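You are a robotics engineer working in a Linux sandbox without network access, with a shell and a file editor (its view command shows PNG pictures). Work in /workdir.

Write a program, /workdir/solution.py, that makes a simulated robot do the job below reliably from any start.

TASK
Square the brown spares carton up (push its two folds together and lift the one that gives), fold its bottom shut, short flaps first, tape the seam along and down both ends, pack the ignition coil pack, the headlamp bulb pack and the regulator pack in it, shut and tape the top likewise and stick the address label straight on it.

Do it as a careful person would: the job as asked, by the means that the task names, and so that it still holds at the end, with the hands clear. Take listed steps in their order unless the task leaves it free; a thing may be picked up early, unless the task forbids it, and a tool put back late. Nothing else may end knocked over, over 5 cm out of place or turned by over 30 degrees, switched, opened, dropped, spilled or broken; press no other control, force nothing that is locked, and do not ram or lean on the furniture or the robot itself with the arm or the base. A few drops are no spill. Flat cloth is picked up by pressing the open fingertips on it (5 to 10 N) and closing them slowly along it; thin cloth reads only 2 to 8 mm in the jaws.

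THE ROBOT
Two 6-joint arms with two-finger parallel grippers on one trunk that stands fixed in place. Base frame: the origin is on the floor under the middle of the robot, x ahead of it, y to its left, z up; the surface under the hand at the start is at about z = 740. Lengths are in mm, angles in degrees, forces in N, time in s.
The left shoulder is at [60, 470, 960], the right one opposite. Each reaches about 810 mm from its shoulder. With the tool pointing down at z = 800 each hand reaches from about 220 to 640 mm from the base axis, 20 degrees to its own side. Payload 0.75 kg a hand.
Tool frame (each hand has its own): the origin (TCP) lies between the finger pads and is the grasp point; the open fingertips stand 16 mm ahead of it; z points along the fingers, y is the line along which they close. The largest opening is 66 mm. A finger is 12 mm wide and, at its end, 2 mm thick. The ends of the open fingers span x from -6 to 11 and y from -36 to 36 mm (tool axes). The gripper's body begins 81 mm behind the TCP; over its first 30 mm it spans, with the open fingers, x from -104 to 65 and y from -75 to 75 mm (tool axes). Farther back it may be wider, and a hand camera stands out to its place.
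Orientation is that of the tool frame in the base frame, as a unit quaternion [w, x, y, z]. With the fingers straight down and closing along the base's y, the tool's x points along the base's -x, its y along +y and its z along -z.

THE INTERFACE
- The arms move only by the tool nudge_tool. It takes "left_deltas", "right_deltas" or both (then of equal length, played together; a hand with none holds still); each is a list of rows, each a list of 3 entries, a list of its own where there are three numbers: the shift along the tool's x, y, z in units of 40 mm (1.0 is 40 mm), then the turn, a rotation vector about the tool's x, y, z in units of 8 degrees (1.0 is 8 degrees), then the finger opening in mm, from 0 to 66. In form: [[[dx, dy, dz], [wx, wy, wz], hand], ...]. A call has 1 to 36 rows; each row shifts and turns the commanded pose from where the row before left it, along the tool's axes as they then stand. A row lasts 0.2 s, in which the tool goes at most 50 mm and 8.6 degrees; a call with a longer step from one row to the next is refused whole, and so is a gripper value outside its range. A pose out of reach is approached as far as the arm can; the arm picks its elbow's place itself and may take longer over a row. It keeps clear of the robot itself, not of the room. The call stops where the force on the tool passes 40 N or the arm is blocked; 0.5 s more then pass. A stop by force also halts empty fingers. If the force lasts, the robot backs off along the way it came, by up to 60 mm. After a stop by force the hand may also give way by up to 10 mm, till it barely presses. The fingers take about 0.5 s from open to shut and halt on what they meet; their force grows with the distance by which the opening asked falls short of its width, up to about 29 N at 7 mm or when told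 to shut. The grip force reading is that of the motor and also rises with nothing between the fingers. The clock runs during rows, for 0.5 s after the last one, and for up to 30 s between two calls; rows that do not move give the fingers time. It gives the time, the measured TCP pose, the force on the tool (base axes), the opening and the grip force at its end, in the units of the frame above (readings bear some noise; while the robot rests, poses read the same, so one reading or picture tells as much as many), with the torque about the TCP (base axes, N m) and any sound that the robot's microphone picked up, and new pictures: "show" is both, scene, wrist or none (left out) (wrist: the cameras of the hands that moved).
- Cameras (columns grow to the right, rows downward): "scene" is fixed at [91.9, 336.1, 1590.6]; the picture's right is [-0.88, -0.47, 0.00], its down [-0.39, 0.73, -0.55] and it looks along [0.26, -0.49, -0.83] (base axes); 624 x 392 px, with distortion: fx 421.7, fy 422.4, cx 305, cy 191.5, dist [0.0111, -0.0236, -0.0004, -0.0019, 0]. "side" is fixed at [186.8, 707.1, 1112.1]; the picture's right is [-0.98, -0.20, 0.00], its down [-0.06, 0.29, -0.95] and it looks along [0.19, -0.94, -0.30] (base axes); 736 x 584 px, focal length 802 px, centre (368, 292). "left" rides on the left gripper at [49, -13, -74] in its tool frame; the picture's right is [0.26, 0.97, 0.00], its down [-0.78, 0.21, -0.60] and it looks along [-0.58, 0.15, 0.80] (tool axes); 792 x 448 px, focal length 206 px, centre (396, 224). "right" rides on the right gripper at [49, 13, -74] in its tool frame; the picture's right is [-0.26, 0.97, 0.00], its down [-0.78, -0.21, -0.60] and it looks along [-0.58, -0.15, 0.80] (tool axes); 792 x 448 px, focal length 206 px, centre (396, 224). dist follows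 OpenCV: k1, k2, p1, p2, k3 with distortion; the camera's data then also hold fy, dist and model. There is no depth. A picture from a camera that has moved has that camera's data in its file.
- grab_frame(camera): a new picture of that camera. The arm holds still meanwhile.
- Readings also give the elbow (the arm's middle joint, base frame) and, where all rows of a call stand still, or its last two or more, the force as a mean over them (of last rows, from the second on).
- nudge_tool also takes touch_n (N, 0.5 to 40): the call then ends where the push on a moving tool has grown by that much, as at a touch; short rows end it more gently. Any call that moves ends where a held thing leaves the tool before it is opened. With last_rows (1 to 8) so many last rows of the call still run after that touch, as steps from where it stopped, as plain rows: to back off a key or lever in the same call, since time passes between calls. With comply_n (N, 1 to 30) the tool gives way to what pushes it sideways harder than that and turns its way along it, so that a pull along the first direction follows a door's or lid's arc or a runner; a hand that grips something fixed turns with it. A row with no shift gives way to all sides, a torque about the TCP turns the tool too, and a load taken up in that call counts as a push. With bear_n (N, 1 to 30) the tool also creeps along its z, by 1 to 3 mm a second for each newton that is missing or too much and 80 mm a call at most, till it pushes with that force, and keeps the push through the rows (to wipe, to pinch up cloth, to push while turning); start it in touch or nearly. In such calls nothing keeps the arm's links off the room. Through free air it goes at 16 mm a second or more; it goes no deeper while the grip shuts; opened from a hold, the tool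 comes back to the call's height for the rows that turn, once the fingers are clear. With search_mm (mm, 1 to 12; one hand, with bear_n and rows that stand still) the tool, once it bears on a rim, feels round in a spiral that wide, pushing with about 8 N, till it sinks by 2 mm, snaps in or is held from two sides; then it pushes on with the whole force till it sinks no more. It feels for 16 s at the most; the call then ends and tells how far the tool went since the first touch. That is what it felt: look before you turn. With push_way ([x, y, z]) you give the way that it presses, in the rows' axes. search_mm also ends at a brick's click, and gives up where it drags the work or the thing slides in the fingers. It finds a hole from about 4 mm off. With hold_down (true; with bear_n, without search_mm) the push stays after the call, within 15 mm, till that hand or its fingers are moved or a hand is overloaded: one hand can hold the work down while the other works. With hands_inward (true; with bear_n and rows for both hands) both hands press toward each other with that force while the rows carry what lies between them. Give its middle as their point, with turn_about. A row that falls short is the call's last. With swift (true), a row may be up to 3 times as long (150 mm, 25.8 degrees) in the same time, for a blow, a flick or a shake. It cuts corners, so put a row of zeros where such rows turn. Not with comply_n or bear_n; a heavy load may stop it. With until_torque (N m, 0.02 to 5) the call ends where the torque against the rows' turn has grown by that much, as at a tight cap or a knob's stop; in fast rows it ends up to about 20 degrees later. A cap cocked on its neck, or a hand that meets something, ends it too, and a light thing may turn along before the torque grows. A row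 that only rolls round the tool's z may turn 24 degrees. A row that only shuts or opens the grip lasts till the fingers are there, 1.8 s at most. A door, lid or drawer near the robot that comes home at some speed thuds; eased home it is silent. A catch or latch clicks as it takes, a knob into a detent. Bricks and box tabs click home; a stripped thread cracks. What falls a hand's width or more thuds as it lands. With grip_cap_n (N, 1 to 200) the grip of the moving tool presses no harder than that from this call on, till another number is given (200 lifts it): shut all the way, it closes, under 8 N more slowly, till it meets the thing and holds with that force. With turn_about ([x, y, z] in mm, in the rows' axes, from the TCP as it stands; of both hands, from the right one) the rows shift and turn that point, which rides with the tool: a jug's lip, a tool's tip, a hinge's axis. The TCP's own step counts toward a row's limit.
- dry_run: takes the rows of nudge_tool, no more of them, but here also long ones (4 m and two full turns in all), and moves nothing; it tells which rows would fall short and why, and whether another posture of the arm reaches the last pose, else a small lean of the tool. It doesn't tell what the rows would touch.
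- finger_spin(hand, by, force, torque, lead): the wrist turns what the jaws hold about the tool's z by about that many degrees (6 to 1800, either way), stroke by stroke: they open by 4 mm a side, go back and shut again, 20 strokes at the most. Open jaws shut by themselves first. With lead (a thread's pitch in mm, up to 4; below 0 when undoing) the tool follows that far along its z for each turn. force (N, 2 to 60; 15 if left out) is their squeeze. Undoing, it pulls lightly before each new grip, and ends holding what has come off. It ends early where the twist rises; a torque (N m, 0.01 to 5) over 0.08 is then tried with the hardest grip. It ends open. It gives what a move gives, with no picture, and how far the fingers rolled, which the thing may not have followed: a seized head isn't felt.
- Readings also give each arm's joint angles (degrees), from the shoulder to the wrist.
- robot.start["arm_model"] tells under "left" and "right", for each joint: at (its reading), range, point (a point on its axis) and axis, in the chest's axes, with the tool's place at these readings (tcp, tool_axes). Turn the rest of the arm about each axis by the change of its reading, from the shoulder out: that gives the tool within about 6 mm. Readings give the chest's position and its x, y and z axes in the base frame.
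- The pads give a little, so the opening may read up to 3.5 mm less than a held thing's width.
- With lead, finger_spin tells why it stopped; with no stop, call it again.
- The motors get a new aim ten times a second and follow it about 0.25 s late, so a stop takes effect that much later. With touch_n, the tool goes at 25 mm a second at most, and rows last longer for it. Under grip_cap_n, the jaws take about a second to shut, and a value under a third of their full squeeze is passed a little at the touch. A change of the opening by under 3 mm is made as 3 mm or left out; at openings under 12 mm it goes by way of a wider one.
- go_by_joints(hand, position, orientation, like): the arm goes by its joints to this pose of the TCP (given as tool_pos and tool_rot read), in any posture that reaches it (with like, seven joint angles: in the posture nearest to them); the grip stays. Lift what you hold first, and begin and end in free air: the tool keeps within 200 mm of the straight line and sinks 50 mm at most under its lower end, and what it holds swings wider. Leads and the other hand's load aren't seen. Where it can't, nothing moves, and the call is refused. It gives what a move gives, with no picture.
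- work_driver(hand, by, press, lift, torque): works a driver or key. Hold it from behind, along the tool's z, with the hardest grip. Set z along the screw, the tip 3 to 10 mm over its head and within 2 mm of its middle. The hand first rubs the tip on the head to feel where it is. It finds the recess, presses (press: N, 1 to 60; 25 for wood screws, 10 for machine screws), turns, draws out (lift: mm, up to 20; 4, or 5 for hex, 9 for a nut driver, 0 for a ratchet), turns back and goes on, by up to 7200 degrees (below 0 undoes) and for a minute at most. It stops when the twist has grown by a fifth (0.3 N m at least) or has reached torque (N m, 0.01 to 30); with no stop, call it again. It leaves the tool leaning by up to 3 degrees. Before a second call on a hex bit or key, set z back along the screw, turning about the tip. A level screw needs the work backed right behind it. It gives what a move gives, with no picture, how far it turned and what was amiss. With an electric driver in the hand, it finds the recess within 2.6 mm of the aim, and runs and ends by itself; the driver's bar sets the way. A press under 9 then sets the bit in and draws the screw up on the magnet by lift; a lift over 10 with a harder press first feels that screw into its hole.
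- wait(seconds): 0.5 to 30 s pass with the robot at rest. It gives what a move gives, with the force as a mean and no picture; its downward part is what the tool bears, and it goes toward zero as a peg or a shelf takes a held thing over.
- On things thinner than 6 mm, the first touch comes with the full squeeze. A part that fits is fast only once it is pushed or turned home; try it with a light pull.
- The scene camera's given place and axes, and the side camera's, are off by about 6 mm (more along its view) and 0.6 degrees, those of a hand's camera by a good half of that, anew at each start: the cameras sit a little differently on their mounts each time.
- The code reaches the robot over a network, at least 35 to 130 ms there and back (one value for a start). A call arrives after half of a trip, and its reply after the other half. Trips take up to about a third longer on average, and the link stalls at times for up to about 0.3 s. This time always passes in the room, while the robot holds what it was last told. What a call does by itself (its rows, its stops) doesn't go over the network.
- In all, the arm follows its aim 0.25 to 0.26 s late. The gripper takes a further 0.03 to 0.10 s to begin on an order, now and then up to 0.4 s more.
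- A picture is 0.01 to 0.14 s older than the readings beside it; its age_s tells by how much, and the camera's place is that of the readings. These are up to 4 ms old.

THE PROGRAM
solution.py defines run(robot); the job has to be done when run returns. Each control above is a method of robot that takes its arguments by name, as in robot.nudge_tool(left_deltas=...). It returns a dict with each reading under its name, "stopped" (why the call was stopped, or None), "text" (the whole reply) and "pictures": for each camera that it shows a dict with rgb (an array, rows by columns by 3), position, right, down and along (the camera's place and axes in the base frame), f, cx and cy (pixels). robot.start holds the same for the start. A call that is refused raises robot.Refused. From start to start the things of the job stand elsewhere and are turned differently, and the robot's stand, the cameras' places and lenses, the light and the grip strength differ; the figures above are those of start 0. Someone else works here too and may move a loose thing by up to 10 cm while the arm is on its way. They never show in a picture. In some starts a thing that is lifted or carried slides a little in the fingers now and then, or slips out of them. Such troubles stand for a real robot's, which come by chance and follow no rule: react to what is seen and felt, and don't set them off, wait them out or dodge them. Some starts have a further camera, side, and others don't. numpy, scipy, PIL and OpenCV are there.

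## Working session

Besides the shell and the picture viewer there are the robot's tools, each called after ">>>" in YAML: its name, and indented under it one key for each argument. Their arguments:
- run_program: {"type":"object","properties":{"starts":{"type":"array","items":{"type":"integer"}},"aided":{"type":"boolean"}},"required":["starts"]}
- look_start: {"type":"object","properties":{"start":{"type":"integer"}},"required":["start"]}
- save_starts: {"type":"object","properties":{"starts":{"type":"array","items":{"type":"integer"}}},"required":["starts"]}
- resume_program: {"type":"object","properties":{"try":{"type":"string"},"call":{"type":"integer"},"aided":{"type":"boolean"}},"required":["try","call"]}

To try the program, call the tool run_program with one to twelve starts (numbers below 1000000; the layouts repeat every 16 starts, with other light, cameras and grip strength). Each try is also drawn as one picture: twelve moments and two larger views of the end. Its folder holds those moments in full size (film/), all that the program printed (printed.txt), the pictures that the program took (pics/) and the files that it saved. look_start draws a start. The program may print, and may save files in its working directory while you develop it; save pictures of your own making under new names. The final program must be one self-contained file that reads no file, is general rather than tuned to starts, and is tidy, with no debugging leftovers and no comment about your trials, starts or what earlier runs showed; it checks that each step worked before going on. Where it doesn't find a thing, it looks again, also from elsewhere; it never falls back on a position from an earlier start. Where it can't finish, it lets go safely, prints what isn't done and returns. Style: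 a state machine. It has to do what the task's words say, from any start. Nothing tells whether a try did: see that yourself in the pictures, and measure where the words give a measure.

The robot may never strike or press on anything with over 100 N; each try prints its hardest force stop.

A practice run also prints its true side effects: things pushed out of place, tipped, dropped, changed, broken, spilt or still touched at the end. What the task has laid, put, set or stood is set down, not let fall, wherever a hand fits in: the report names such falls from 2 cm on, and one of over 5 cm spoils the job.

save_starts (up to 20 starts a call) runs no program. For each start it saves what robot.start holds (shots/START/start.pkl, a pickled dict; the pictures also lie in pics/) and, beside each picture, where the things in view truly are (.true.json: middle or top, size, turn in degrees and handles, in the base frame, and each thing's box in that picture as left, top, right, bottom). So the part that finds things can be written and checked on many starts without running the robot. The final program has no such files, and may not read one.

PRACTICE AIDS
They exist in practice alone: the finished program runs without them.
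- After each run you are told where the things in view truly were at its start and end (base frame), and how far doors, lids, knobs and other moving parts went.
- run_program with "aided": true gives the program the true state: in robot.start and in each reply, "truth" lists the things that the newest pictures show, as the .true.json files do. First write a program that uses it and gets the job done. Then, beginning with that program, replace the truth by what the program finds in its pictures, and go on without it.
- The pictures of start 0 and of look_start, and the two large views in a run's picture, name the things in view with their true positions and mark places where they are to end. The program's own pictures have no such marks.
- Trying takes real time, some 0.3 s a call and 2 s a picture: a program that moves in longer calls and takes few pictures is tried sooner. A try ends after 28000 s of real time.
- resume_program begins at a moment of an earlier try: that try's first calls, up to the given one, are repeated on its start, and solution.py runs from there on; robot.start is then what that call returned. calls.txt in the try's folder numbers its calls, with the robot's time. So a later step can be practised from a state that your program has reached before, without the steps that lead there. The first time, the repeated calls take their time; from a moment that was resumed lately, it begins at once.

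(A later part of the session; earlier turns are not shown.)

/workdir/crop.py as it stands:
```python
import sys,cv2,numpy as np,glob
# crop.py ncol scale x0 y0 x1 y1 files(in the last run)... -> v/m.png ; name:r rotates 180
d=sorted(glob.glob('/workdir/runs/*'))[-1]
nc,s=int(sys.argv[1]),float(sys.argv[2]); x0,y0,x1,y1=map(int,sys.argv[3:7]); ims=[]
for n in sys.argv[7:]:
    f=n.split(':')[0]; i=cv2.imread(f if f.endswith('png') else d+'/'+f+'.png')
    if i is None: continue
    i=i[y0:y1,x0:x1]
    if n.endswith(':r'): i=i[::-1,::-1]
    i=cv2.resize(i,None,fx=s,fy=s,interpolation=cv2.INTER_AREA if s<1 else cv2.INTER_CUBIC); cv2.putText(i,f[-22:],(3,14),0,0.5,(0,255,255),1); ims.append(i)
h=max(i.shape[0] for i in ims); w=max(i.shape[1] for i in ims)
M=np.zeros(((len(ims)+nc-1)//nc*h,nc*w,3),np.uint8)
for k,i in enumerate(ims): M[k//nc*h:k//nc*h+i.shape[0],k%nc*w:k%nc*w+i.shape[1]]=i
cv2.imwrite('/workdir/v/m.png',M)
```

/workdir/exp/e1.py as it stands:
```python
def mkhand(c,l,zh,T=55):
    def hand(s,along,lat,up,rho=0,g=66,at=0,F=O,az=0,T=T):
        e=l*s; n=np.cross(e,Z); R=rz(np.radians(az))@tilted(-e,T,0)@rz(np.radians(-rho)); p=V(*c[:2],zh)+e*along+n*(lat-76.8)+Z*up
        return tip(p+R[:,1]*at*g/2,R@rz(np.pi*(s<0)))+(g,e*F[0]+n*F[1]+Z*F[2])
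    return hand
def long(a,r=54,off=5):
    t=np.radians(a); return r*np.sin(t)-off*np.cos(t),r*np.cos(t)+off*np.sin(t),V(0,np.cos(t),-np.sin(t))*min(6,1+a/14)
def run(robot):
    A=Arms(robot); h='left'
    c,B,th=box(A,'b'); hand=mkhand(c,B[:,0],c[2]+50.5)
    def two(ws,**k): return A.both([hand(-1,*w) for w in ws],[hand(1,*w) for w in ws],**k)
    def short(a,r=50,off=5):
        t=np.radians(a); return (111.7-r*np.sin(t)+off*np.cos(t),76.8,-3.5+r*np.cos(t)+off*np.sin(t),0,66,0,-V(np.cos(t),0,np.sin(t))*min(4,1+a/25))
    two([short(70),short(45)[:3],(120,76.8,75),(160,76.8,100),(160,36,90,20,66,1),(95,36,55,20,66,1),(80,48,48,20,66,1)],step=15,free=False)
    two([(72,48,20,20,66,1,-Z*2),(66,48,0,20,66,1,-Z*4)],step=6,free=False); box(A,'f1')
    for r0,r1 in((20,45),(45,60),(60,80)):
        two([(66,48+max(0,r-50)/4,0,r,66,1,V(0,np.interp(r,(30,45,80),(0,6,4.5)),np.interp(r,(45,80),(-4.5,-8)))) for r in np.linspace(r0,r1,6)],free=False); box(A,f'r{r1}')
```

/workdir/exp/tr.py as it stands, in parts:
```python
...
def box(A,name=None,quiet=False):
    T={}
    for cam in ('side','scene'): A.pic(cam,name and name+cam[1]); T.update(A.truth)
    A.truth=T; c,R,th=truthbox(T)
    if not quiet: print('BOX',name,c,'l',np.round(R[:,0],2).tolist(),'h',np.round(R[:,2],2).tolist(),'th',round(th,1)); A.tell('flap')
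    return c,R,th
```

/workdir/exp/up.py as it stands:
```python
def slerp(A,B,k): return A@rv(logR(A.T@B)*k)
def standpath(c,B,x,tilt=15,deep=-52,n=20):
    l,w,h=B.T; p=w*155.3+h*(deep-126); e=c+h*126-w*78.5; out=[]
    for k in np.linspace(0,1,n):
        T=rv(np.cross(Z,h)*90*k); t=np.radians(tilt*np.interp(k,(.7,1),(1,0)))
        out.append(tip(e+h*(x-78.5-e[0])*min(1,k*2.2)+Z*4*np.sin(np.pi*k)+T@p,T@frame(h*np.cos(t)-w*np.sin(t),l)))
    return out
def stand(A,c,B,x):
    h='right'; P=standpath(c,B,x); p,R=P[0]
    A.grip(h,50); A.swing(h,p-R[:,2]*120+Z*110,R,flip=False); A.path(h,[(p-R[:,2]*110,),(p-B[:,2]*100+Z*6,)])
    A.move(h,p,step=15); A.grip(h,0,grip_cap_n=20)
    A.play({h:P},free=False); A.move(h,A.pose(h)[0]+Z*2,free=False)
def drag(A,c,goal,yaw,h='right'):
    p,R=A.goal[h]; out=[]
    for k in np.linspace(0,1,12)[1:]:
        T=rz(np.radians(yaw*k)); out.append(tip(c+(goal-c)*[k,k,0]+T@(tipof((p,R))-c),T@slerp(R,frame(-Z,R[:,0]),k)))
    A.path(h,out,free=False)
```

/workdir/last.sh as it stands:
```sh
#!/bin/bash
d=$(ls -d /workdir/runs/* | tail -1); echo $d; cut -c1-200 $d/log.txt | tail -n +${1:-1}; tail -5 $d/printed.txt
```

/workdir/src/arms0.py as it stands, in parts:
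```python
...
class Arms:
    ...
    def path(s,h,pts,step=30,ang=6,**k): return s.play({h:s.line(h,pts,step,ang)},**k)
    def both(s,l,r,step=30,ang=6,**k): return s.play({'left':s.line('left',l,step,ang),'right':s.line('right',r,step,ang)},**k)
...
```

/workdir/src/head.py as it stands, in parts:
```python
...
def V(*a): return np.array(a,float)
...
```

```bash
cd /workdir; ./last.sh 1; python3 crop.py 4 1.5 190 30 440 270 f1c r45c r60c r80c
```

```text
/workdir/runs/040_start0
resumed (np.float64(0.19999999999998863), '/workdir/runs/037_start0/states.pkl')
BOX b [ 366.7 -144.   866.3] l [-0.28, -0.96, 0.0] h [-0.0, 0.0, -1.0] th 87.4
   TRUTH back B:0; front B:0; front T:1; left B:100; left T:0; right B:106; right T:-0
90.8 l 333 -44 982 err -1 0 -1 est 0 1 2 g 65.8 
90.8 r 400 -245 981 err 1 -1 -2 est -1 -1 2 g 66.0 
93.1 l 330 -56 934 err 0 2 -1 est 0 0 -3 g 65.6 
93.1 r 406 -233 940 err 2 -2 4 est 0 3 -8 g 65.2 
BOX f1 [ 364.5 -142.   866.3] l [-0.29, -0.96, -0.0] h [0.0, 0.0, -1.0] th 87.5
   TRUTH back B:1; back T:0; front B:0; left B:94; left T:0; right B:102; right T:-0
95.9 l 331 -67 937 err -4 -1 -8 est 6 0 2 g 66.0 
95.9 r 405 -227 950 err 7 -5 5 est -4 8 -10 g 66.0 
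BOX r45 [ 363.  -145.5  866.3] l [-0.25, -0.97, 0.0] h [-0.0, -0.0, -1.0] th 88.6
   TRUTH back B:21; back T:3; front B:14; front T:0; left B:102; left T:0; right B:99; right T:-0
97.8 l 336 -73 941 err -7 -1 -8 est 5 3 1 g 66.0 
97.8 r 395 -222 953 err 5 -6 4 est -3 9 -13 g 65.6 
BOX r60 [ 364.4 -146.7  866.3] l [-0.27, -0.96, -0.0] h [0.0, 0.0, -1.0] th 90.7
   TRUTH back B:40; back T:3; front B:24; front T:0; left B:101; left T:0; right B:100
99.8 l 348 -80 941 err -10 -2 -11 est 6 1 0 g 65.6 
99.8 r 380 -216 953 err 4 -6 0 est -3 7 -10 g 65.4 
BOX r80 [ 366.7 -147.7  866.3] l [-0.3, -0.96, -0.0] h [0.0, 0.0, -1.0] th 92.5
   TRUTH back B:58; back T:2; front B:42; front T:0; left B:101; left T:0; right B:102
```

View /workdir/v/m.png

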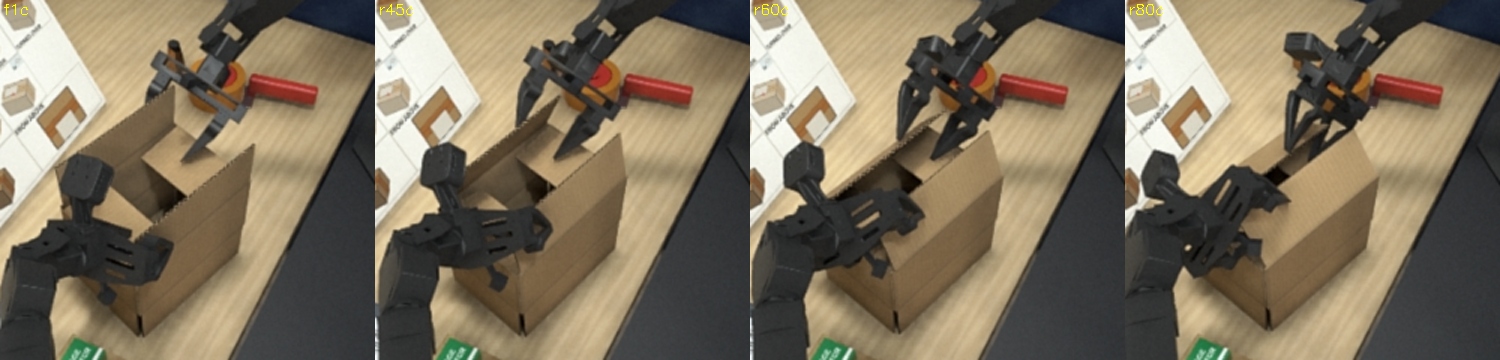

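```bash
cd /workdir
python3 - <<'E'
s=open('exp/e1.py').read()
s=s[:s.index("    two([short(70)")]+'''    two([(66,60,0,80,66,1,V(0,6,-8))],free=False); box(A,'f1')
    def unroll(k): return (32,42,43,np.interp(k,(0,1),(80,-25)),np.interp(k,(0,.35,1),(66,42,32)),-1,V(0,5,-4))
    two([unroll(k) for k in np.linspace(0,.6,10)],free=False); box(A,'f2')
    two([unroll(k) for k in np.linspace(.6,1,7)],free=False); box(A,'f3')
    two([(32,*long(a,58,4)[:2],np.interp(a,(50,80),(-25,0)),np.interp(a,(50,65),(32,0)),-1,long(a)[2]) for a in np.linspace(50,90,10)],free=False); box(A,'f4')
'''
open('exp/e1.py','w').write(s)
E
./b.sh exp/sq.py exp/tr.py exp/up.py exp/fl.py exp/gun.py exp/e1.py; tail -4 runs/040_start0/calls.txt
```

```text
73 98.0 s grab_frame
74 99.8 s nudge_tool
75 99.9 s grab_frame
76 100.0 s grab_frame
```

>>> resume_program:
  try: "040_start0"
  call: 74
  aided: true

```text
start 0: the program ran to its end; ended at 113 s after 14 calls; force stops 0; side effects: pk carton front bottom is still touched; pk carton back bottom is still touched; picture: runs/041_start0/film.png
truly, at the start (base frame, mm): brown spares carton middle [387.0, -150.0, 742.0], turned -90.0 degrees; ignition coil pack middle [332.0, 198.0, 770.0], turned -90.0 degrees; brown spares carton inside top [342.0, -150.0, 818.0], turned -90.0 degrees; headlamp bulb pack middle [287.0, 90.0, 771.0], turned -90.0 degrees; regulator pack middle [377.0, 90.0, 767.0], turned -90.0 degrees; address label middle [506.0, 120.0, 815.0], turned -90.0 degrees; small goods board middle [332.0, 130.0, 744.0], turned -90.0 degrees; label feeder middle [532.0, 120.0, 777.0], turned -90.0 degrees; brown spares carton left bottom flap middle [302.0, -115.0, 748.0], turned to 0.0 degrees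 (shut 90.0, open 0.0); brown spares carton front bottom flap middle [298.0, -150.0, 742.0], turned to 0.0 degrees (shut 90.0, open 0.0); brown spares carton left wall middle [387.0, -115.0, 748.0], turned to 2.0 degrees (shut 90.0, open 0.0); brown spares carton left top flap middle [472.0, -115.0, 748.0], turned to 0.0 degrees (shut 90.0, open 0.0); brown spares carton back bottom flap middle [298.0, -300.0, 751.0], turned to 0.0 degrees (shut 90.0, open 0.0); brown spares carton back wall middle [387.0, -300.0, 751.0], turned to 178.0 degrees (shut 90.0, open 0.0); brown spares carton front top flap middle [476.0, -150.0, 742.0], turned to 0.0 degrees (shut 90.0, open 0.0); brown spares carton back top flap middle [476.0, -300.0, 751.0], turned to 0.0 degrees (shut 90.0, open 0.0)
truly, at the end (base frame, mm): brown spares carton middle [358.0, -149.0, 864.0], turned -120.0 degrees; ignition coil pack middle [332.0, 198.0, 770.0], turned -90.0 degrees; brown spares carton inside top [423.0, -187.0, 911.0], turned -120.0 degrees; headlamp bulb pack middle [287.0, 90.0, 771.0], turned -90.0 degrees; regulator pack middle [371.0, 86.0, 767.0], turned -87.0 degrees; address label middle [506.0, 120.0, 815.0], turned -90.0 degrees; brown spares carton front bottom flap middle [345.0, -141.0, 950.0], turned to -19.0 degrees (shut 90.0, open 0.0); brown spares carton right bottom flap middle [386.0, -253.0, 914.0], turned to 87.8 degrees (shut 90.0, open 0.0); brown spares carton back bottom flap middle [465.0, -215.0, 947.0], turned to 43.0 degrees (shut 90.0, open 0.0); brown spares carton left bottom flap middle [458.0, -124.0, 917.0], turned to 84.7 degrees (shut 90.0, open 0.0); brown spares carton right wall middle [368.0, -286.0, 866.0], turned to 88.4 degrees (shut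 90.0, open 0.0); brown spares carton left wall middle [480.0, -92.0, 866.0], turned to 88.4 degrees (shut 90.0, open 0.0); brown spares carton back wall middle [489.0, -229.0, 869.0], turned to 91.6 degrees (shut 90.0, open 0.0); brown spares carton front top flap middle [350.0, -145.0, 776.0], turned to -18.5 degrees (shut 90.0, open 0.0); brown spares carton back top flap middle [491.0, -230.0, 780.0], turned to 1.0 degrees (shut 90.0, open 0.0); brown spares carton left top flap middle [482.0, -94.0, 781.0], turned to 0.0 degrees (shut 90.0, open 0.0)
truly, parts that move: brown spares carton left bottom flap turns from 90 (shut) to 0 (open) degrees: 0 at the start, 0 to 102.1 on the way, 84.7 at the end; brown spares carton front bottom flap turns from 90 (shut) to 0 (open) degrees: 0 at the start, -19 to 41.8 on the way, -19 at the end; brown spares carton left wall turns from 90 (shut) to 0 (open) degrees: 2 at the start, 2 to 92.5 on the way, 88.4 at the end; brown spares carton left top flap turns from 90 (shut) to 0 (open) degrees: 0 at the start, 0 to 0 on the way, 0 at the end; brown spares carton back bottom flap turns from 90 (shut) to 0 (open) degrees: 0 at the start, 0 to 57.5 on the way, 43 at the end; brown spares carton back wall turns from 90 (shut) to 0 (open) degrees: 178 at the start, 87.5 to 178 on the way, 91.6 at the end; brown spares carton front top flap turns from 90 (shut) to 0 (open) degrees: 0 at the start, -18.5 to 1.2 on the way, -18.5 at the end; brown spares carton back top flap turns from 90 (shut) to 0 (open) degrees: 0 at the start, -0.1 to 3.1 on the way, 1 at the end
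```

```bash
cd /workdir; ./last.sh 1; python3 crop.py 4 1.5 190 30 440 270 f1c f2c f3c f4c
```

```text
/workdir/runs/041_start0
resumed (np.float64(0.20000000000000284), '/workdir/runs/040_start0/states.pkl')
BOX b [ 366.7 -147.8  866.3] l [-0.3, -0.96, 0.0] h [-0.0, -0.0, -1.0] th 92.5
   TRUTH back B:58; front B:42; front T:0; left B:101; left T:0; right B:102; right T:-0
101.0 l 365 -82 942 err 2 1 -11 est 3 3 -1 g 66.0 
101.0 r 364 -210 950 err -7 2 -3 est -3 2 -6 g 64.8 
BOX f1 [ 377.4 -152.5  866.3] l [-0.42, -0.91, -0.0] h [-0.0, 0.0, -1.0] th 92.5
   TRUTH back B:26; front B:42; front T:-0; left B:101; left T:0; right B:105; right T:-0
106.4 l 380 -90 953 err 14 7 -12 est 1 -2 2 g 37.6 
106.4 r 358 -194 957 err -10 5 -7 est -2 -3 4 g 36.8 
BOX f2 [ 393.8 -166.3  866.3] l [-0.63, -0.78, -0.0] h [-0.0, 0.0, -1.0] th 89.6
   TRUTH back B:24; front B:18; front T:-0; left B:82; left T:0; right B:84; right T:-0
109.7 l 372 -96 962 err 13 6 -12 est 1 -1 1 g 32.4 
109.7 r 366 -186 976 err -8 7 2 est -2 -1 -2 g 31.0 
BOX f3 [ 394.9 -171.   868. ] l [-0.63, -0.77, -0.01] h [0.01, 0.01, -1.0] th 89.5
   TRUTH back B:24; front B:15; front T:-1; left B:82; left T:0; right B:84; right T:-0
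112.7 l 364 -102 951 err 2 -2 21 est -1 0 -10 g 8.0 
112.7 r 380 -195 951 err 9 2 21 est 1 5 -18 g 0.0 
BOX f4 [ 423.8 -189.   866.3] l [-0.5, -0.87, 0.0] h [0.03, -0.02, -1.0] th 88.4
   TRUTH back B:43; back T:1; front B:-19; front T:-18; left B:85; right B:88; right T:-0
```

View /workdir/v/m.png

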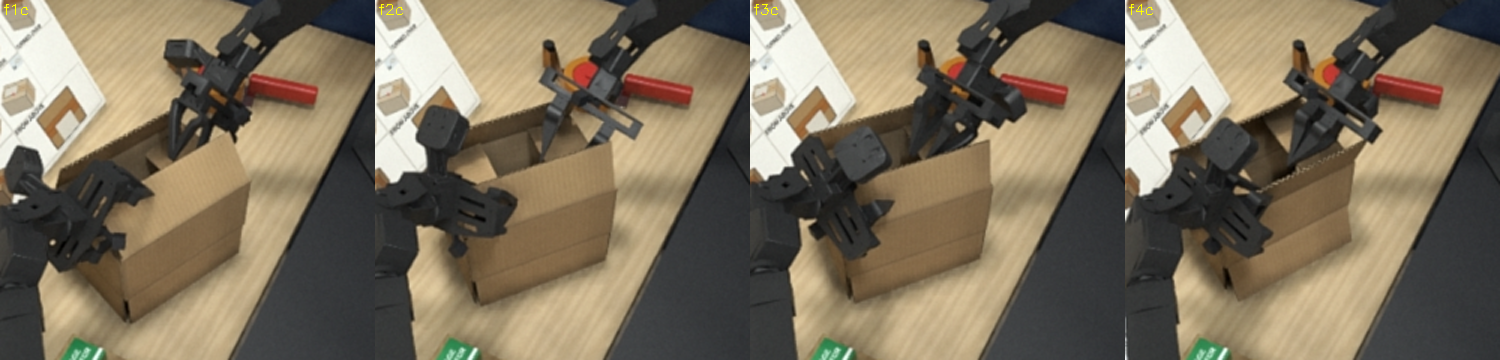

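```bash
cd /workdir; python3 - <<'E'
s=open('exp/e1.py').read()
s=s[:s.index("    two([(66,60,0,80")]+'''    two([(66,52,0,50,66,1,V(0,0,-4)),(66,48,0,30,66,1,V(0,0,-3)),(85,50,30,25,66,1),(150,50,80,20,66,1)],step=10,free=False)
    c,B,th=box(A,'f1'); hand=mkhand(c,B[:,0],c[2]+50.5)
    L=lambda lat,up,F=O:hand(-1,-25,lat,up,0,66,1,F,54,58); R=lambda lat,up,F=O:hand(1,25,lat,up,0,0,0,F)
    A.both([hand(-1,140,10,110,0,66,1,O,25,55),L(-15,100),L(-10,62)],[hand(1,140,10,110,0,0),R(-15,100),R(-10,62)]); box(A,'f2')
    for a0,a1 in((15,35),(35,50),(50,70),(70,90)):
        W=[(*long(a,54,5)[:2],V(0,np.cos(np.radians(a)),-np.sin(np.radians(a)))*np.interp(a,(15,40),(0,6.5))) for a in np.linspace(a0,a1,5)]
        A.both([L(*w) for w in W],[R(*w) for w in W],free=False); box(A,f'a{a1}')
'''
open('exp/e1.py','w').write(s)
E
./b.sh exp/sq.py exp/tr.py exp/up.py exp/fl.py exp/gun.py exp/e1.py
```

```text
(no output)
```

>>> resume_program:
  try: "040_start0"
  call: 74
  aided: true

```text
start 0: the program ran to its end; ended at 116 s after 20 calls; force stops 0; side effects: pk carton back bottom is still touched; pk carton front bottom is still touched; picture: runs/042_start0/film.png
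truly, at the start (base frame, mm): brown spares carton middle [387.0, -150.0, 742.0], turned -90.0 degrees; ignition coil pack middle [332.0, 198.0, 770.0], turned -90.0 degrees; brown spares carton inside top [342.0, -150.0, 818.0], turned -90.0 degrees; headlamp bulb pack middle [287.0, 90.0, 771.0], turned -90.0 degrees; regulator pack middle [377.0, 90.0, 767.0], turned -90.0 degrees; address label middle [506.0, 120.0, 815.0], turned -90.0 degrees; small goods board middle [332.0, 130.0, 744.0], turned -90.0 degrees; label feeder middle [532.0, 120.0, 777.0], turned -90.0 degrees; brown spares carton left bottom flap middle [302.0, -115.0, 748.0], turned to 0.0 degrees (shut 90.0, open 0.0); brown spares carton front bottom flap middle [298.0, -150.0, 742.0], turned to 0.0 degrees (shut 90.0, open 0.0); brown spares carton left wall middle [387.0, -115.0, 748.0], turned to 2.0 degrees (shut 90.0, open 0.0); brown spares carton left top flap middle [472.0, -115.0, 748.0], turned to 0.0 degrees (shut 90.0, open 0.0); brown spares carton back bottom flap middle [298.0, -300.0, 751.0], turned to 0.0 degrees (shut 90.0, open 0.0); brown spares carton back wall middle [387.0, -300.0, 751.0], turned to 178.0 degrees (shut 90.0, open 0.0); brown spares carton front top flap middle [476.0, -150.0, 742.0], turned to 0.0 degrees (shut 90.0, open 0.0); brown spares carton back top flap middle [476.0, -300.0, 751.0], turned to 0.0 degrees (shut 90.0, open 0.0)
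truly, at the end (base frame, mm): brown spares carton middle [326.0, -109.0, 866.0], turned -121.0 degrees; ignition coil pack middle [332.0, 198.0, 770.0], turned -90.0 degrees; brown spares carton inside top [391.0, -149.0, 910.0], turned -121.0 degrees; headlamp bulb pack middle [287.0, 90.0, 771.0], turned -90.0 degrees; regulator pack middle [371.0, 86.0, 767.0], turned -87.0 degrees; address label middle [506.0, 120.0, 815.0], turned -90.0 degrees; brown spares carton right bottom flap middle [353.0, -215.0, 912.0], turned to 89.6 degrees (shut 90.0, open 0.0); brown spares carton back bottom flap middle [421.0, -174.0, 918.0], turned to 85.4 degrees (shut 90.0, open 0.0); brown spares carton front bottom flap middle [354.0, -126.0, 935.0], turned to 60.5 degrees (shut 90.0, open 0.0); brown spares carton right wall middle [331.0, -247.0, 865.0], turned to 87.6 degrees (shut 90.0, open 0.0); brown spares carton back wall middle [454.0, -194.0, 864.0], turned to 92.4 degrees (shut 90.0, open 0.0); brown spares carton left bottom flap middle [427.0, -88.0, 912.0], turned to 89.2 degrees (shut 90.0, open 0.0); brown spares carton left wall middle [448.0, -56.0, 865.0], turned to 87.6 degrees (shut 90.0, open 0.0); brown spares carton front top flap middle [321.0, -106.0, 777.0], turned to -7.2 degrees (shut 90.0, open 0.0); brown spares carton left top flap middle [447.0, -55.0, 780.0], turned to 0.0 degrees (shut 90.0, open 0.0); carton leaflet middle [727.0, -210.0, 873.0], turned -90.0 degrees
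truly, parts that move: brown spares carton left bottom flap turns from 90 (shut) to 0 (open) degrees: 0 at the start, 0 to 101.2 on the way, 89.2 at the end; brown spares carton front bottom flap turns from 90 (shut) to 0 (open) degrees: 0 at the start, 0 to 60.5 on the way, 60.5 at the end; brown spares carton left wall turns from 90 (shut) to 0 (open) degrees: 2 at the start, 2 to 92.5 on the way, 87.6 at the end; brown spares carton left top flap turns from 90 (shut) to 0 (open) degrees: 0 at the start, 0 to 0 on the way, 0 at the end; brown spares carton back bottom flap turns from 90 (shut) to 0 (open) degrees: 0 at the start, 0 to 85.7 on the way, 85.4 at the end; brown spares carton back wall turns from 90 (shut) to 0 (open) degrees: 178 at the start, 87.5 to 178 on the way, 92.4 at the end; brown spares carton front top flap turns from 90 (shut) to 0 (open) degrees: 0 at the start, -7.2 to 1.4 on the way, -7.2 at the end; brown spares carton back top flap turns from 90 (shut) to 0 (open) degrees: 0 at the start, 0 to 14.1 on the way, 14.1 at the end
```

```bash
cd /workdir; ./last.sh 1; python3 crop.py 4 1.5 190 30 440 270 f1c f2c a50c a90c
```

```text
/workdir/runs/042_start0
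resumed (np.float64(0.20000000000000284), '/workdir/runs/040_start0/states.pkl')
BOX b [ 366.7 -147.7  866.3] l [-0.3, -0.96, -0.0] h [0.0, 0.0, -1.0] th 92.5
   TRUTH back B:58; back T:2; front B:42; front T:0; left B:101; left T:0; right B:102
105.2 l 357 21 1012 err -1 2 -4 est 1 -2 1 g 65.8 
105.2 r 375 -313 1015 err -1 2 0 est -1 -2 2 g 65.8 
BOX f1 [ 365.4 -149.   866.3] l [-0.29, -0.96, -0.0] h [0.0, 0.0, -1.0] th 89.4
   TRUTH back B:26; back T:2; front B:18; front T:1; left B:83; left T:0; right B:85
108.5 l 239 -157 987 err -2 -1 -1 est 3 -7 0 g 65.8 
108.5 r 437 -210 984 err -1 1 -3 est -3 -4 2 g 0.0 
BOX f2 [ 365.4 -149.   866.3] l [-0.29, -0.96, -0.0] h [0.0, 0.0, -1.0] th 89.4
   TRUTH back B:26; back T:2; front B:18; front T:1; left B:83; left T:0; right B:85
110.3 l 254 -172 972 err -22 -4 0 est 13 -13 -6 g 65.0 
110.3 r 415 -212 979 err 13 -12 6 est -1 13 -9 g 0.0 
BOX a35 [ 371.3 -145.7  866.6] l [-0.51, -0.86, -0.0] h [0.0, 0.0, -1.0] th 89.7
   TRUTH back B:30; back T:1; front B:26; front T:1; left B:84; left T:0; right B:85
112.0 l 272 -175 966 err -15 -5 2 est 10 -10 -8 g 65.2 
112.0 r 386 -195 964 err -5 2 -1 est 0 3 -4 g 0.0 
BOX a50 [ 379.7 -146.7  866.2] l [-0.52, -0.85, -0.0] h [-0.0, 0.0, -1.0] th 88.3
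   TRUTH back B:70; back T:7; front B:40; front T:-3; left B:88; left T:0; right B:89
113.8 l 285 -180 956 err -12 -6 7 est 8 -10 -11 g 65.4 
113.8 r 376 -192 944 err -5 2 -5 est 0 -1 -2 g 0.0 
BOX a70 [ 384.4 -148.4  866. ] l [-0.52, -0.85, 0.0] h [-0.01, 0.0, -1.0] th 87.4
   TRUTH back B:86; back T:10; front B:60; front T:-3; left B:89; left T:0; right B:90
115.5 l 290 -183 954 err -12 -8 24 est 9 -16 -18 g 65.8 
115.5 r 383 -197 942 err 7 -5 11 est 4 11 -17 g 0.0 
BOX a90 [ 389.7 -151.2  865.1] l [-0.52, -0.85, -0.0] h [-0.01, 0.01, -1.0] th 87.6
   TRUTH back B:85; back T:14; front B:60; front T:-7; left B:89; left T:0; right B:90
```

View /workdir/v/m.png

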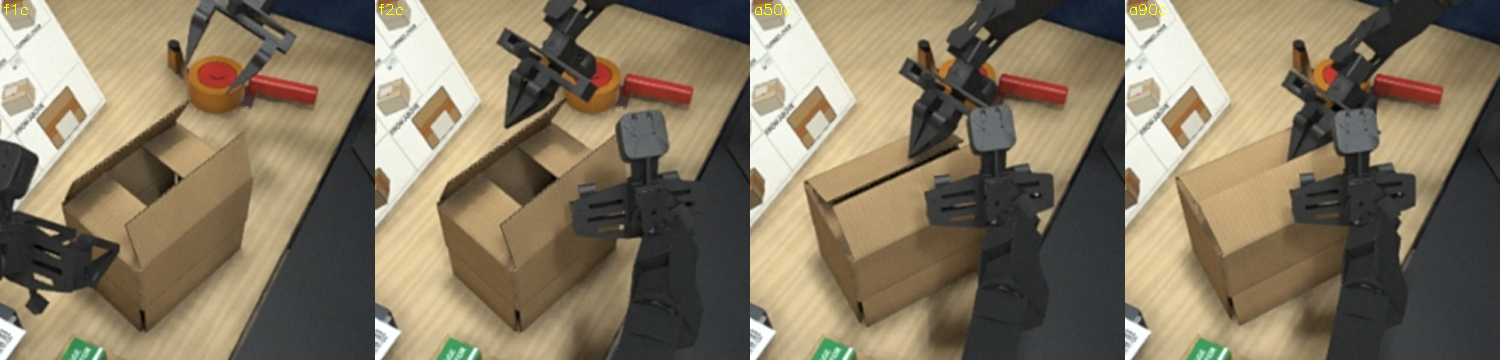

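```bash
cd /workdir
python3 - <<'E'
s=open('exp/e1.py').read()
s=s[:s.index("    two([(66,52,0,50")].replace("def mkhand(c,l,zh,T=55)","def mkhand(c,l,zh,T=50)")+'''    two([short(70),short(45)[:3],(120,76.8,75),(160,76.8,100),(160,36,90,20,66,1),(95,36,55,20,66,1),(80,46,48,20,66,1)],step=15,free=False)
    two([(72,46,20,20,66,1,-Z*2),(66,46,0,20,66,1,-Z*4)],step=6,free=False)
    two([(66,46+max(0,r-50)/3.5,0,r,66,1,V(0,np.interp(r,(30,45,80),(0,7,5.5)),np.interp(r,(45,80),(-4.5,-8)))) for r in np.linspace(20,78,14)],free=False); box(A,'f1')
    two([(66+66*k,54+6*k,2*k,78,66,1,V(0,5.5-2*k,-8+2*k),0,50-14*k) for k in np.linspace(0,1,10)],free=False); box(A,'f2')
    two([(79,*long(a,58,3)[:2],78,66,-1,V(0,np.interp(a,(55,80),(3.5,0)),-7),0,36) for a in np.linspace(55,90,8)],free=False); box(A,'f3')
'''
open('exp/e1.py','w').write(s)
E
./b.sh exp/sq.py exp/tr.py exp/up.py exp/fl.py exp/gun.py exp/e1.py
```

```text
(no output)
```

>>> resume_program:
  try: "037_start0"
  call: 61
  aided: true

```text
start 0: the program ran to its end; ended at 102 s after 13 calls; force stops 0; side effects: pk carton right bottom is still touched; pk carton back bottom is still touched; picture: runs/043_start0/film.png
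truly, at the start (base frame, mm): brown spares carton middle [387.0, -150.0, 742.0], turned -90.0 degrees; ignition coil pack middle [332.0, 198.0, 770.0], turned -90.0 degrees; brown spares carton inside top [342.0, -150.0, 818.0], turned -90.0 degrees; headlamp bulb pack middle [287.0, 90.0, 771.0], turned -90.0 degrees; regulator pack middle [377.0, 90.0, 767.0], turned -90.0 degrees; address label middle [506.0, 120.0, 815.0], turned -90.0 degrees; small goods board middle [332.0, 130.0, 744.0], turned -90.0 degrees; label feeder middle [532.0, 120.0, 777.0], turned -90.0 degrees; brown spares carton left bottom flap middle [302.0, -115.0, 748.0], turned to 0.0 degrees (shut 90.0, open 0.0); brown spares carton front bottom flap middle [298.0, -150.0, 742.0], turned to 0.0 degrees (shut 90.0, open 0.0); brown spares carton left wall middle [387.0, -115.0, 748.0], turned to 2.0 degrees (shut 90.0, open 0.0); brown spares carton left top flap middle [472.0, -115.0, 748.0], turned to 0.0 degrees (shut 90.0, open 0.0); brown spares carton back bottom flap middle [298.0, -300.0, 751.0], turned to 0.0 degrees (shut 90.0, open 0.0); brown spares carton back wall middle [387.0, -300.0, 751.0], turned to 178.0 degrees (shut 90.0, open 0.0); brown spares carton front top flap middle [476.0, -150.0, 742.0], turned to 0.0 degrees (shut 90.0, open 0.0); brown spares carton back top flap middle [476.0, -300.0, 751.0], turned to 0.0 degrees (shut 90.0, open 0.0)
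truly, at the end (base frame, mm): brown spares carton middle [308.0, -163.0, 885.0], turned -120.0 degrees; ignition coil pack middle [332.0, 198.0, 770.0], turned -90.0 degrees; brown spares carton inside top [370.0, -209.0, 929.0], turned -120.0 degrees; headlamp bulb pack middle [287.0, 90.0, 771.0], turned -90.0 degrees; regulator pack middle [371.0, 86.0, 767.0], turned -87.0 degrees; address label middle [506.0, 120.0, 815.0], turned -90.0 degrees; brown spares carton right bottom flap middle [330.0, -279.0, 888.0], turned to 133.9 degrees (shut 90.0, open 0.0); brown spares carton right wall middle [318.0, -298.0, 863.0], turned to 88.8 degrees (shut 90.0, open 0.0); brown spares carton back bottom flap middle [413.0, -247.0, 966.0], turned to 32.0 degrees (shut 90.0, open 0.0); brown spares carton left wall middle [429.0, -109.0, 906.0], turned to 88.8 degrees (shut 90.0, open 0.0); brown spares carton front bottom flap middle [307.0, -183.0, 971.0], turned to 14.0 degrees (shut 90.0, open 0.0); brown spares carton back wall middle [439.0, -243.0, 885.0], turned to 91.2 degrees (shut 90.0, open 0.0); brown spares carton left top flap middle [437.0, -94.0, 823.0], turned to 0.0 degrees (shut 90.0, open 0.0); brown spares carton left bottom flap middle [404.0, -149.0, 949.0], turned to 83.0 degrees (shut 90.0, open 0.0); brown spares carton back top flap middle [446.0, -227.0, 798.0], turned to 4.3 degrees (shut 90.0, open 0.0); brown spares carton front top flap middle [316.0, -148.0, 798.0], turned to -1.4 degrees (shut 90.0, open 0.0)
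truly, parts that move: brown spares carton left bottom flap turns from 90 (shut) to 0 (open) degrees: 0 at the start, 0 to 103 on the way, 83 at the end; brown spares carton front bottom flap turns from 90 (shut) to 0 (open) degrees: 0 at the start, 0 to 36.9 on the way, 14 at the end; brown spares carton left wall turns from 90 (shut) to 0 (open) degrees: 2 at the start, 2 to 92.5 on the way, 88.8 at the end; brown spares carton left top flap turns from 90 (shut) to 0 (open) degrees: 0 at the start, 0 to 0 on the way, 0 at the end; brown spares carton back bottom flap turns from 90 (shut) to 0 (open) degrees: 0 at the start, 0 to 61.9 on the way, 32 at the end; brown spares carton back wall turns from 90 (shut) to 0 (open) degrees: 178 at the start, 87.5 to 178 on the way, 91.2 at the end; brown spares carton front top flap turns from 90 (shut) to 0 (open) degrees: 0 at the start, -1.4 to 1.2 on the way, -1.4 at the end; brown spares carton back top flap turns from 90 (shut) to 0 (open) degrees: 0 at the start, -0.2 to 6.2 on the way, 4.3 at the end
```

```bash
cd /workdir; ./last.sh 1; python3 crop.py 4 1.5 190 30 440 270 f1c f2c f3c
```

```text
/workdir/runs/043_start0
resumed (np.float64(0.19999999999998863), '/workdir/runs/037_start0/states.pkl')
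BOX b [ 366.7 -144.   866.3] l [-0.28, -0.96, 0.0] h [-0.0, 0.0, -1.0] th 87.4
   TRUTH back B:0; front B:0; front T:1; left B:100; left T:0; right B:106; right T:-0
90.6 l 332 -44 984 err 0 1 0 est -1 0 1 g 65.8 
90.6 r 402 -244 982 err 0 -1 -2 est 0 0 -1 g 65.8 
93.0 l 326 -57 934 err -1 1 -1 est 0 0 -3 g 65.6 
93.0 r 407 -232 936 err 1 -2 0 est 0 1 -4 g 65.6 
96.9 l 349 -80 940 err -5 0 -12 est 5 2 0 g 65.6 
96.9 r 376 -208 951 err -3 -1 -1 est 0 7 -8 g 66.0 
BOX f1 [ 374.  -150.1  866.3] l [-0.37, -0.93, 0.0] h [-0.0, 0.0, -1.0] th 92.5
   TRUTH back B:62; front B:37; front T:-0; left B:103; left T:0; right B:103; right T:-0
99.8 l 384 -21 936 err 8 5 -15 est 1 0 2 g 65.8 
99.8 r 345 -258 948 err -12 4 -3 est 3 1 -6 g 65.2 
BOX f2 [ 377.7 -193.5  879. ] l [-0.51, -0.85, -0.13] h [0.07, 0.11, -0.99] th 89.0
   TRUTH back B:29; back T:6; front B:15; front T:-0; left B:83; left T:0; right B:107; right T:-0
102.1 l 386 -26 898 err -2 5 -15 est 0 0 1 g 65.8 
102.1 r 350 -256 924 err 4 2 11 est 4 5 -18 g 64.4 
BOX f3 [ 373.5 -203.3  884.7] l [-0.49, -0.85, -0.19] h [0.1, 0.17, -0.98] th 88.8
   TRUTH back B:32; back T:4; front B:14; front T:-1; left B:83; left T:0; right B:134; right T:-0
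```

View /workdir/v/m.png

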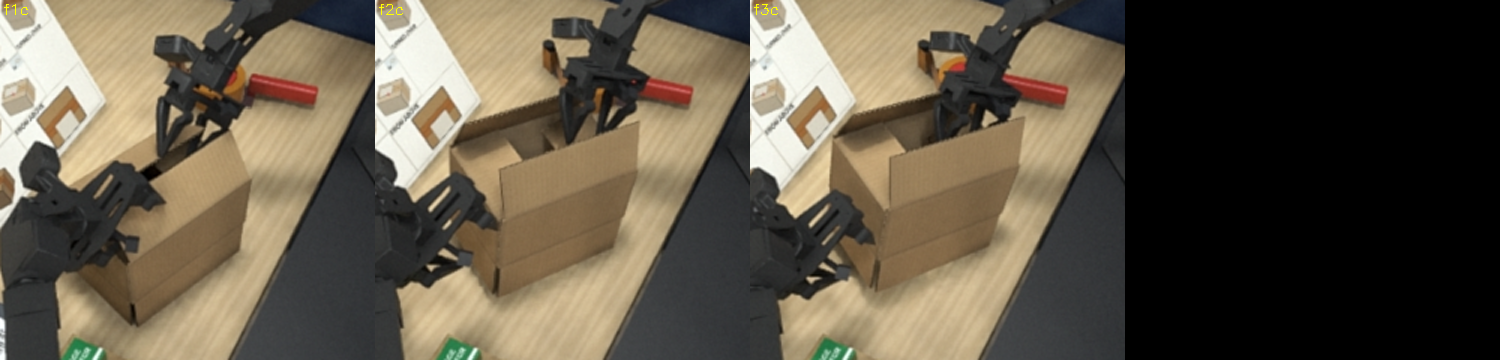

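```bash
cd /workdir
python3 - <<'E'
s=open('exp/e1.py').read()
s=s[:s.index("    two([short(70)")].replace("def mkhand(c,l,zh,T=50)","def mkhand(c,l,zh,T=55)")+'''    two([short(70),short(45)[:3],(120,76.8,75),(160,76.8,100),(160,36,90,20,66,1),(95,36,55,20,66,1),(80,50,48,20,66,1)],step=15,free=False)
    two([(72,50,20,20,66,1,-Z*2),(66,50,1,20,66,1,-Z*3)],step=6,free=False)
    roll=lambda s,r:hand(s,66,50+max(0,r-45)/2.5,1,r,66,1,V(0,np.interp(r,(25,42,70),(0,7,6.5 if s<0 else 4.5)),np.interp(r,(45,70),(-3,-5))))
    A.both(*[[roll(s,r) for r in np.linspace(20,70,13)] for s in(-1,1)],free=False); box(A,'f1')
    c,B,th=box(A,'b'); hand=mkhand(c,B[:,0],c[2]+50.5)
    A.both([hand(-1,66,58,1,r,66,1,V(0,f,-3)) for r,f in zip(np.linspace(70,48,6),np.linspace(6,2,6))],[hand(1,34,38,42,70,66,-1,V(0,3,-4))],free=False); box(A,'f2')
    h='right'
    A.path(h,[hand(1,34,38,42,r,g,-1,V(0,3,-4)) for r,g in zip(np.linspace(70,-30,16),np.interp(np.linspace(0,1,16),(0,.3),(66,40)))],free=False); box(A,'f3')
    A.path(h,[hand(1,34,*long(a)[:2],np.interp(a,(45,70),(-30,0)),np.interp(a,(45,60),(40,0)),-1,long(a)[2]*[1,.7,1]) for a in np.linspace(45,90,10)]+[hand(1,34,*long(90)[:2],0,0,0,-Z*14)],free=False)
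    h='left'
    A.path(h,[hand(-1,66,54,1,25,66,1),hand(-1,80,50,25,20,66,1),hand(-1,150,50,90,20,66,1)],step=12,free=False)
    c,B,th=box(A,'f4'); hand=mkhand(c,B[:,0],c[2]+50.5)
    L=lambda lat,up,F=O:hand(-1,-10,lat,up,0,66,1,F,54,58)
    A.path(h,[hand(-1,120,10,110,0,66,1,O,25,55),L(-10,100),L(0,60)])
    for a0,a1 in((15,45),(45,65),(65,90)):
        A.path(h,[L(*long(a,56,6)[:2],V(0,np.cos(np.radians(a)),-np.sin(np.radians(a)))*np.interp(a,(15,40),(0,6))) for a in np.linspace(a0,a1,6)],free=False); box(A,f'a{a1}')
'''
open('exp/e1.py','w').write(s)
E
./b.sh exp/sq.py exp/tr.py exp/up.py exp/fl.py exp/gun.py exp/e1.py
```

```text
(no output)
```

>>> resume_program:
  try: "037_start0"
  call: 61
  aided: true

```text
start 0: the program ran to its end; ended at 123 s after 29 calls; force stops 1, the hardest at 40 N; side effects: pk carton front bottom is still touched; pk carton back bottom is still touched; picture: runs/044_start0/film.png
truly, at the start (base frame, mm): brown spares carton middle [387.0, -150.0, 742.0], turned -90.0 degrees; ignition coil pack middle [332.0, 198.0, 770.0], turned -90.0 degrees; brown spares carton inside top [342.0, -150.0, 818.0], turned -90.0 degrees; headlamp bulb pack middle [287.0, 90.0, 771.0], turned -90.0 degrees; regulator pack middle [377.0, 90.0, 767.0], turned -90.0 degrees; address label middle [506.0, 120.0, 815.0], turned -90.0 degrees; small goods board middle [332.0, 130.0, 744.0], turned -90.0 degrees; label feeder middle [532.0, 120.0, 777.0], turned -90.0 degrees; brown spares carton left bottom flap middle [302.0, -115.0, 748.0], turned to 0.0 degrees (shut 90.0, open 0.0); brown spares carton front bottom flap middle [298.0, -150.0, 742.0], turned to 0.0 degrees (shut 90.0, open 0.0); brown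 spares carton left wall middle [387.0, -115.0, 748.0], turned to 2.0 degrees (shut 90.0, open 0.0); brown spares carton left top flap middle [472.0, -115.0, 748.0], turned to 0.0 degrees (shut 90.0, open 0.0); brown spares carton back bottom flap middle [298.0, -300.0, 751.0], turned to 0.0 degrees (shut 90.0, open 0.0); brown spares carton back wall middle [387.0, -300.0, 751.0], turned to 178.0 degrees (shut 90.0, open 0.0); brown spares carton front top flap middle [476.0, -150.0, 742.0], turned to 0.0 degrees (shut 90.0, open 0.0); brown spares carton back top flap middle [476.0, -300.0, 751.0], turned to 0.0 degrees (shut 90.0, open 0.0)
truly, at the end (base frame, mm): brown spares carton middle [350.0, -127.0, 866.0], turned -131.0 degrees; ignition coil pack middle [332.0, 198.0, 770.0], turned -90.0 degrees; brown spares carton inside top [409.0, -177.0, 909.0], turned -131.0 degrees; headlamp bulb pack middle [287.0, 90.0, 771.0], turned -90.0 degrees; regulator pack middle [371.0, 86.0, 767.0], turned -87.0 degrees; address label middle [506.0, 120.0, 815.0], turned -90.0 degrees; brown spares carton right bottom flap middle [361.0, -233.0, 911.0], turned to 89.8 degrees (shut 90.0, open 0.0); brown spares carton front bottom flap middle [365.0, -139.0, 950.0], turned to 27.6 degrees (shut 90.0, open 0.0); brown spares carton back bottom flap middle [439.0, -203.0, 914.0], turned to 90.1 degrees (shut 90.0, open 0.0); brown spares carton right wall middle [336.0, -261.0, 865.0], turned to 90.0 degrees (shut 90.0, open 0.0); brown spares carton back wall middle [467.0, -227.0, 863.0], turned to 90.0 degrees (shut 90.0, open 0.0); brown spares carton left bottom flap middle [457.0, -122.0, 911.0], turned to 89.8 degrees (shut 90.0, open 0.0); brown spares carton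 back top flap middle [456.0, -217.0, 776.0], turned to 18.1 degrees (shut 90.0, open 0.0); brown spares carton left wall middle [482.0, -92.0, 865.0], turned to 90.0 degrees (shut 90.0, open 0.0); brown spares carton front top flap middle [348.0, -124.0, 778.0], turned to -2.0 degrees (shut 90.0, open 0.0); brown spares carton left top flap middle [480.0, -90.0, 780.0], turned to -0.8 degrees (shut 90.0, open 0.0)
truly, parts that move: brown spares carton left bottom flap turns from 90 (shut) to 0 (open) degrees: 0 at the start, 0 to 99.5 on the way, 89.8 at the end; brown spares carton front bottom flap turns from 90 (shut) to 0 (open) degrees: 0 at the start, 0 to 34.5 on the way, 27.6 at the end; brown spares carton left wall turns from 90 (shut) to 0 (open) degrees: 2 at the start, 2 to 92.4 on the way, 90 at the end; brown spares carton left top flap turns from 90 (shut) to 0 (open) degrees: 0 at the start, -0.8 to 0 on the way, -0.8 at the end; brown spares carton back bottom flap turns from 90 (shut) to 0 (open) degrees: 0 at the start, 0 to 90.4 on the way, 90.1 at the end; brown spares carton back wall turns from 90 (shut) to 0 (open) degrees: 178 at the start, 87.6 to 178 on the way, 90 at the end; brown spares carton front top flap turns from 90 (shut) to 0 (open) degrees: 0 at the start, -12.9 to 2.9 on the way, -2 at the end; brown spares carton back top flap turns from 90 (shut) to 0 (open) degrees: 0 at the start, -3 to 18.1 on the way, 18.1 at the end
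```

```bash
cd /workdir; ./last.sh 1; python3 crop.py 4 1.5 190 30 440 270 f1c f3c a45c a90c
```

```text
/workdir/runs/044_start0
resumed (np.float64(0.19999999999998863), '/workdir/runs/037_start0/states.pkl')
BOX b [ 366.7 -144.   866.3] l [-0.28, -0.96, 0.0] h [-0.0, 0.0, -1.0] th 87.4
   TRUTH back B:0; front B:0; front T:1; left B:100; left T:0; right B:106; right T:-0
90.6 l 335 -43 983 err -1 1 0 est 0 -1 1 g 65.8 
90.6 r 399 -245 984 err 1 -2 0 est 2 3 -2 g 66.0 
92.9 l 331 -57 936 err 0 1 0 est 0 0 -1 g 65.6 
92.9 r 404 -233 940 err 2 -3 4 est 2 5 -8 g 65.2 
96.8 l 359 -75 944 err 2 2 -9 est 4 1 2 g 66.0 
96.8 r 380 -216 955 err 4 -5 3 est 0 10 -10 g 65.8 
BOX f1 [ 373.5 -146.5  866.3] l [-0.46, -0.89, -0.0] h [-0.0, 0.0, -1.0] th 92.4
   TRUTH back B:54; front B:34; front T:1; left B:98; left T:0; right B:100; right T:-0
BOX b [ 373.5 -146.8  866.3] l [-0.46, -0.89, 0.0] h [-0.0, -0.0, -1.0] th 92.4
   TRUTH back B:54; front B:34; front T:1; left B:98; left T:0; right B:100; right T:-0
99.1 l 368 -71 946 err 0 -1 -1 est 1 1 -2 g 65.2 
99.1 r 371 -218 952 err 3 0 10 est 0 7 -10 g 65.4 
BOX f2 [ 376.5 -149.   866.3] l [-0.59, -0.8, -0.0] h [0.0, -0.0, -1.0] th 92.4
   TRUTH back B:54; back T:-3; front B:15; left B:89; left T:0; right B:101; right T:-0
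106.0 r 372 -193 976 err -2 1 0 est -1 3 -2 g 40.0 
BOX f3 [ 375.9 -148.8  866.3] l [-0.6, -0.8, -0.0] h [0.0, 0.0, -1.0] th 91.9
   TRUTH back B:56; front B:15; front T:3; left B:90; left T:0; right B:87; right T:-0
110.7 r 372 -196 937 err 0 3 6 est 2 1 -15 g 0.0 
114.3 l 391 18 1020 err -3 0 -5 est 0 2 2 g 65.8 
BOX f4 [ 383.2 -153.   866.3] l [-0.57, -0.82, 0.0] h [-0.0, -0.0, -1.0] th 90.5
   TRUTH back B:90; back T:1; front B:14; front T:-0; left B:90; right B:90; right T:-0
117.0 l 279 -117 982 err 0 -1 -4 est 0 0 3 g 65.8 
119.1 l 300 -137 974 err -8 -1 5 est 9 -13 -9 g 64.8 
BOX a45 [ 397.3 -165.   865.3] l [-0.6, -0.8, 0.0] h [-0.0, 0.0, -1.0] th 90.3
   TRUTH back B:90; back T:11; front B:19; front T:-9; left B:90; right B:90; right T:-0
121.0 l 312 -146 969 err -7 -2 15 est 9 -16 -14 g 65.2 
BOX a65 [ 404.2 -172.4  864.1] l [-0.63, -0.77, 0.0] h [-0.01, 0.0, -1.0] th 90.1
   TRUTH back B:90; back T:17; front B:25; front T:-13; left B:90; right B:90; right T:-0
122.9 l 319 -150 969 err -6 -3 38 est 17 -40 -27 g 65.6 stopped in row 6 (left hand): the force on the tool passed its limit at 40 N (the readings are from after the 
BOX a90 [ 408.5 -176.7  864.5] l [-0.65, -0.76, 0.0] h [-0.02, 0.01, -1.0] th 90.0
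   TRUTH back B:90; back T:18; front B:28; front T:-2; left B:90; right B:90; right T:1
```

View /workdir/v/m.png

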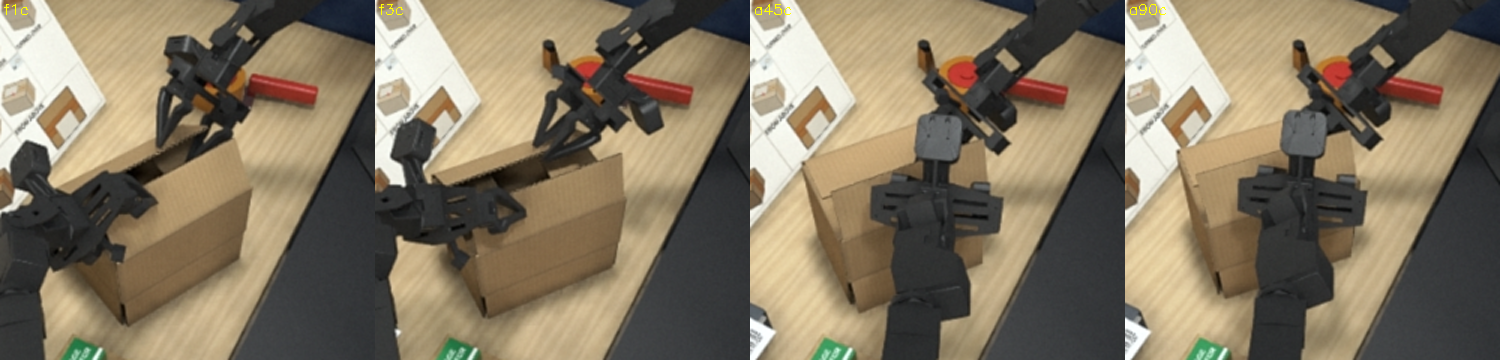

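```bash
cd /workdir
python3 - <<'E'
s=open('exp/e1.py').read()
s=s[:s.index("    two([short(70)")].replace("def mkhand(c,l,zh,T=55)","def mkhand(c,l,zh,T=46)").replace("+Z*up\n","+Z*(up+(7 if s>0 else 2))\n")+'''    two([short(70),short(45)[:3],(120,76.8,75),(160,76.8,100),(160,26,90,45,66,1),(95,26,55,45,66,1),(68,36,48,45,66,1)],step=15,free=False)
    two([(56,36,20,45,66,1,-Z*2),(49,38,0,45,66,1,-Z*3)],step=6,free=False); box(A,'f0')
    two([(49,np.interp(r,(45,75),(40,55)),0,r,66,1,V(0,np.interp(r,(45,52,75),(1,7,5.5)),np.interp(r,(45,75),(-3,-6)))) for r in np.linspace(45,75,13)],free=False); box(A,'f1')
    def unroll(k): return (5,np.interp(k,(0,.5),(38,40)),np.interp(k,(0,.5),(44,40)),np.interp(k,(0,1),(75,-25)),np.interp(k,(0,.35,1),(66,42,32)),-1,V(0,4,-5))
    two([unroll(k) for k in np.linspace(0,.6,10)],free=False); box(A,'f2')
    two([unroll(k) for k in np.linspace(.6,1,7)],free=False); box(A,'f3')
    two([(5,*long(a,55,3)[:2],np.interp(a,(50,80),(-25,0)),np.interp(a,(50,65),(32,0)),-1,long(a)[2]) for a in np.linspace(50,90,10)],free=False); box(A,'f4')
'''
open('exp/e1.py','w').write(s)
E
./b.sh exp/sq.py exp/tr.py exp/up.py exp/fl.py exp/gun.py exp/e1.py
```

```text
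(no output)
```

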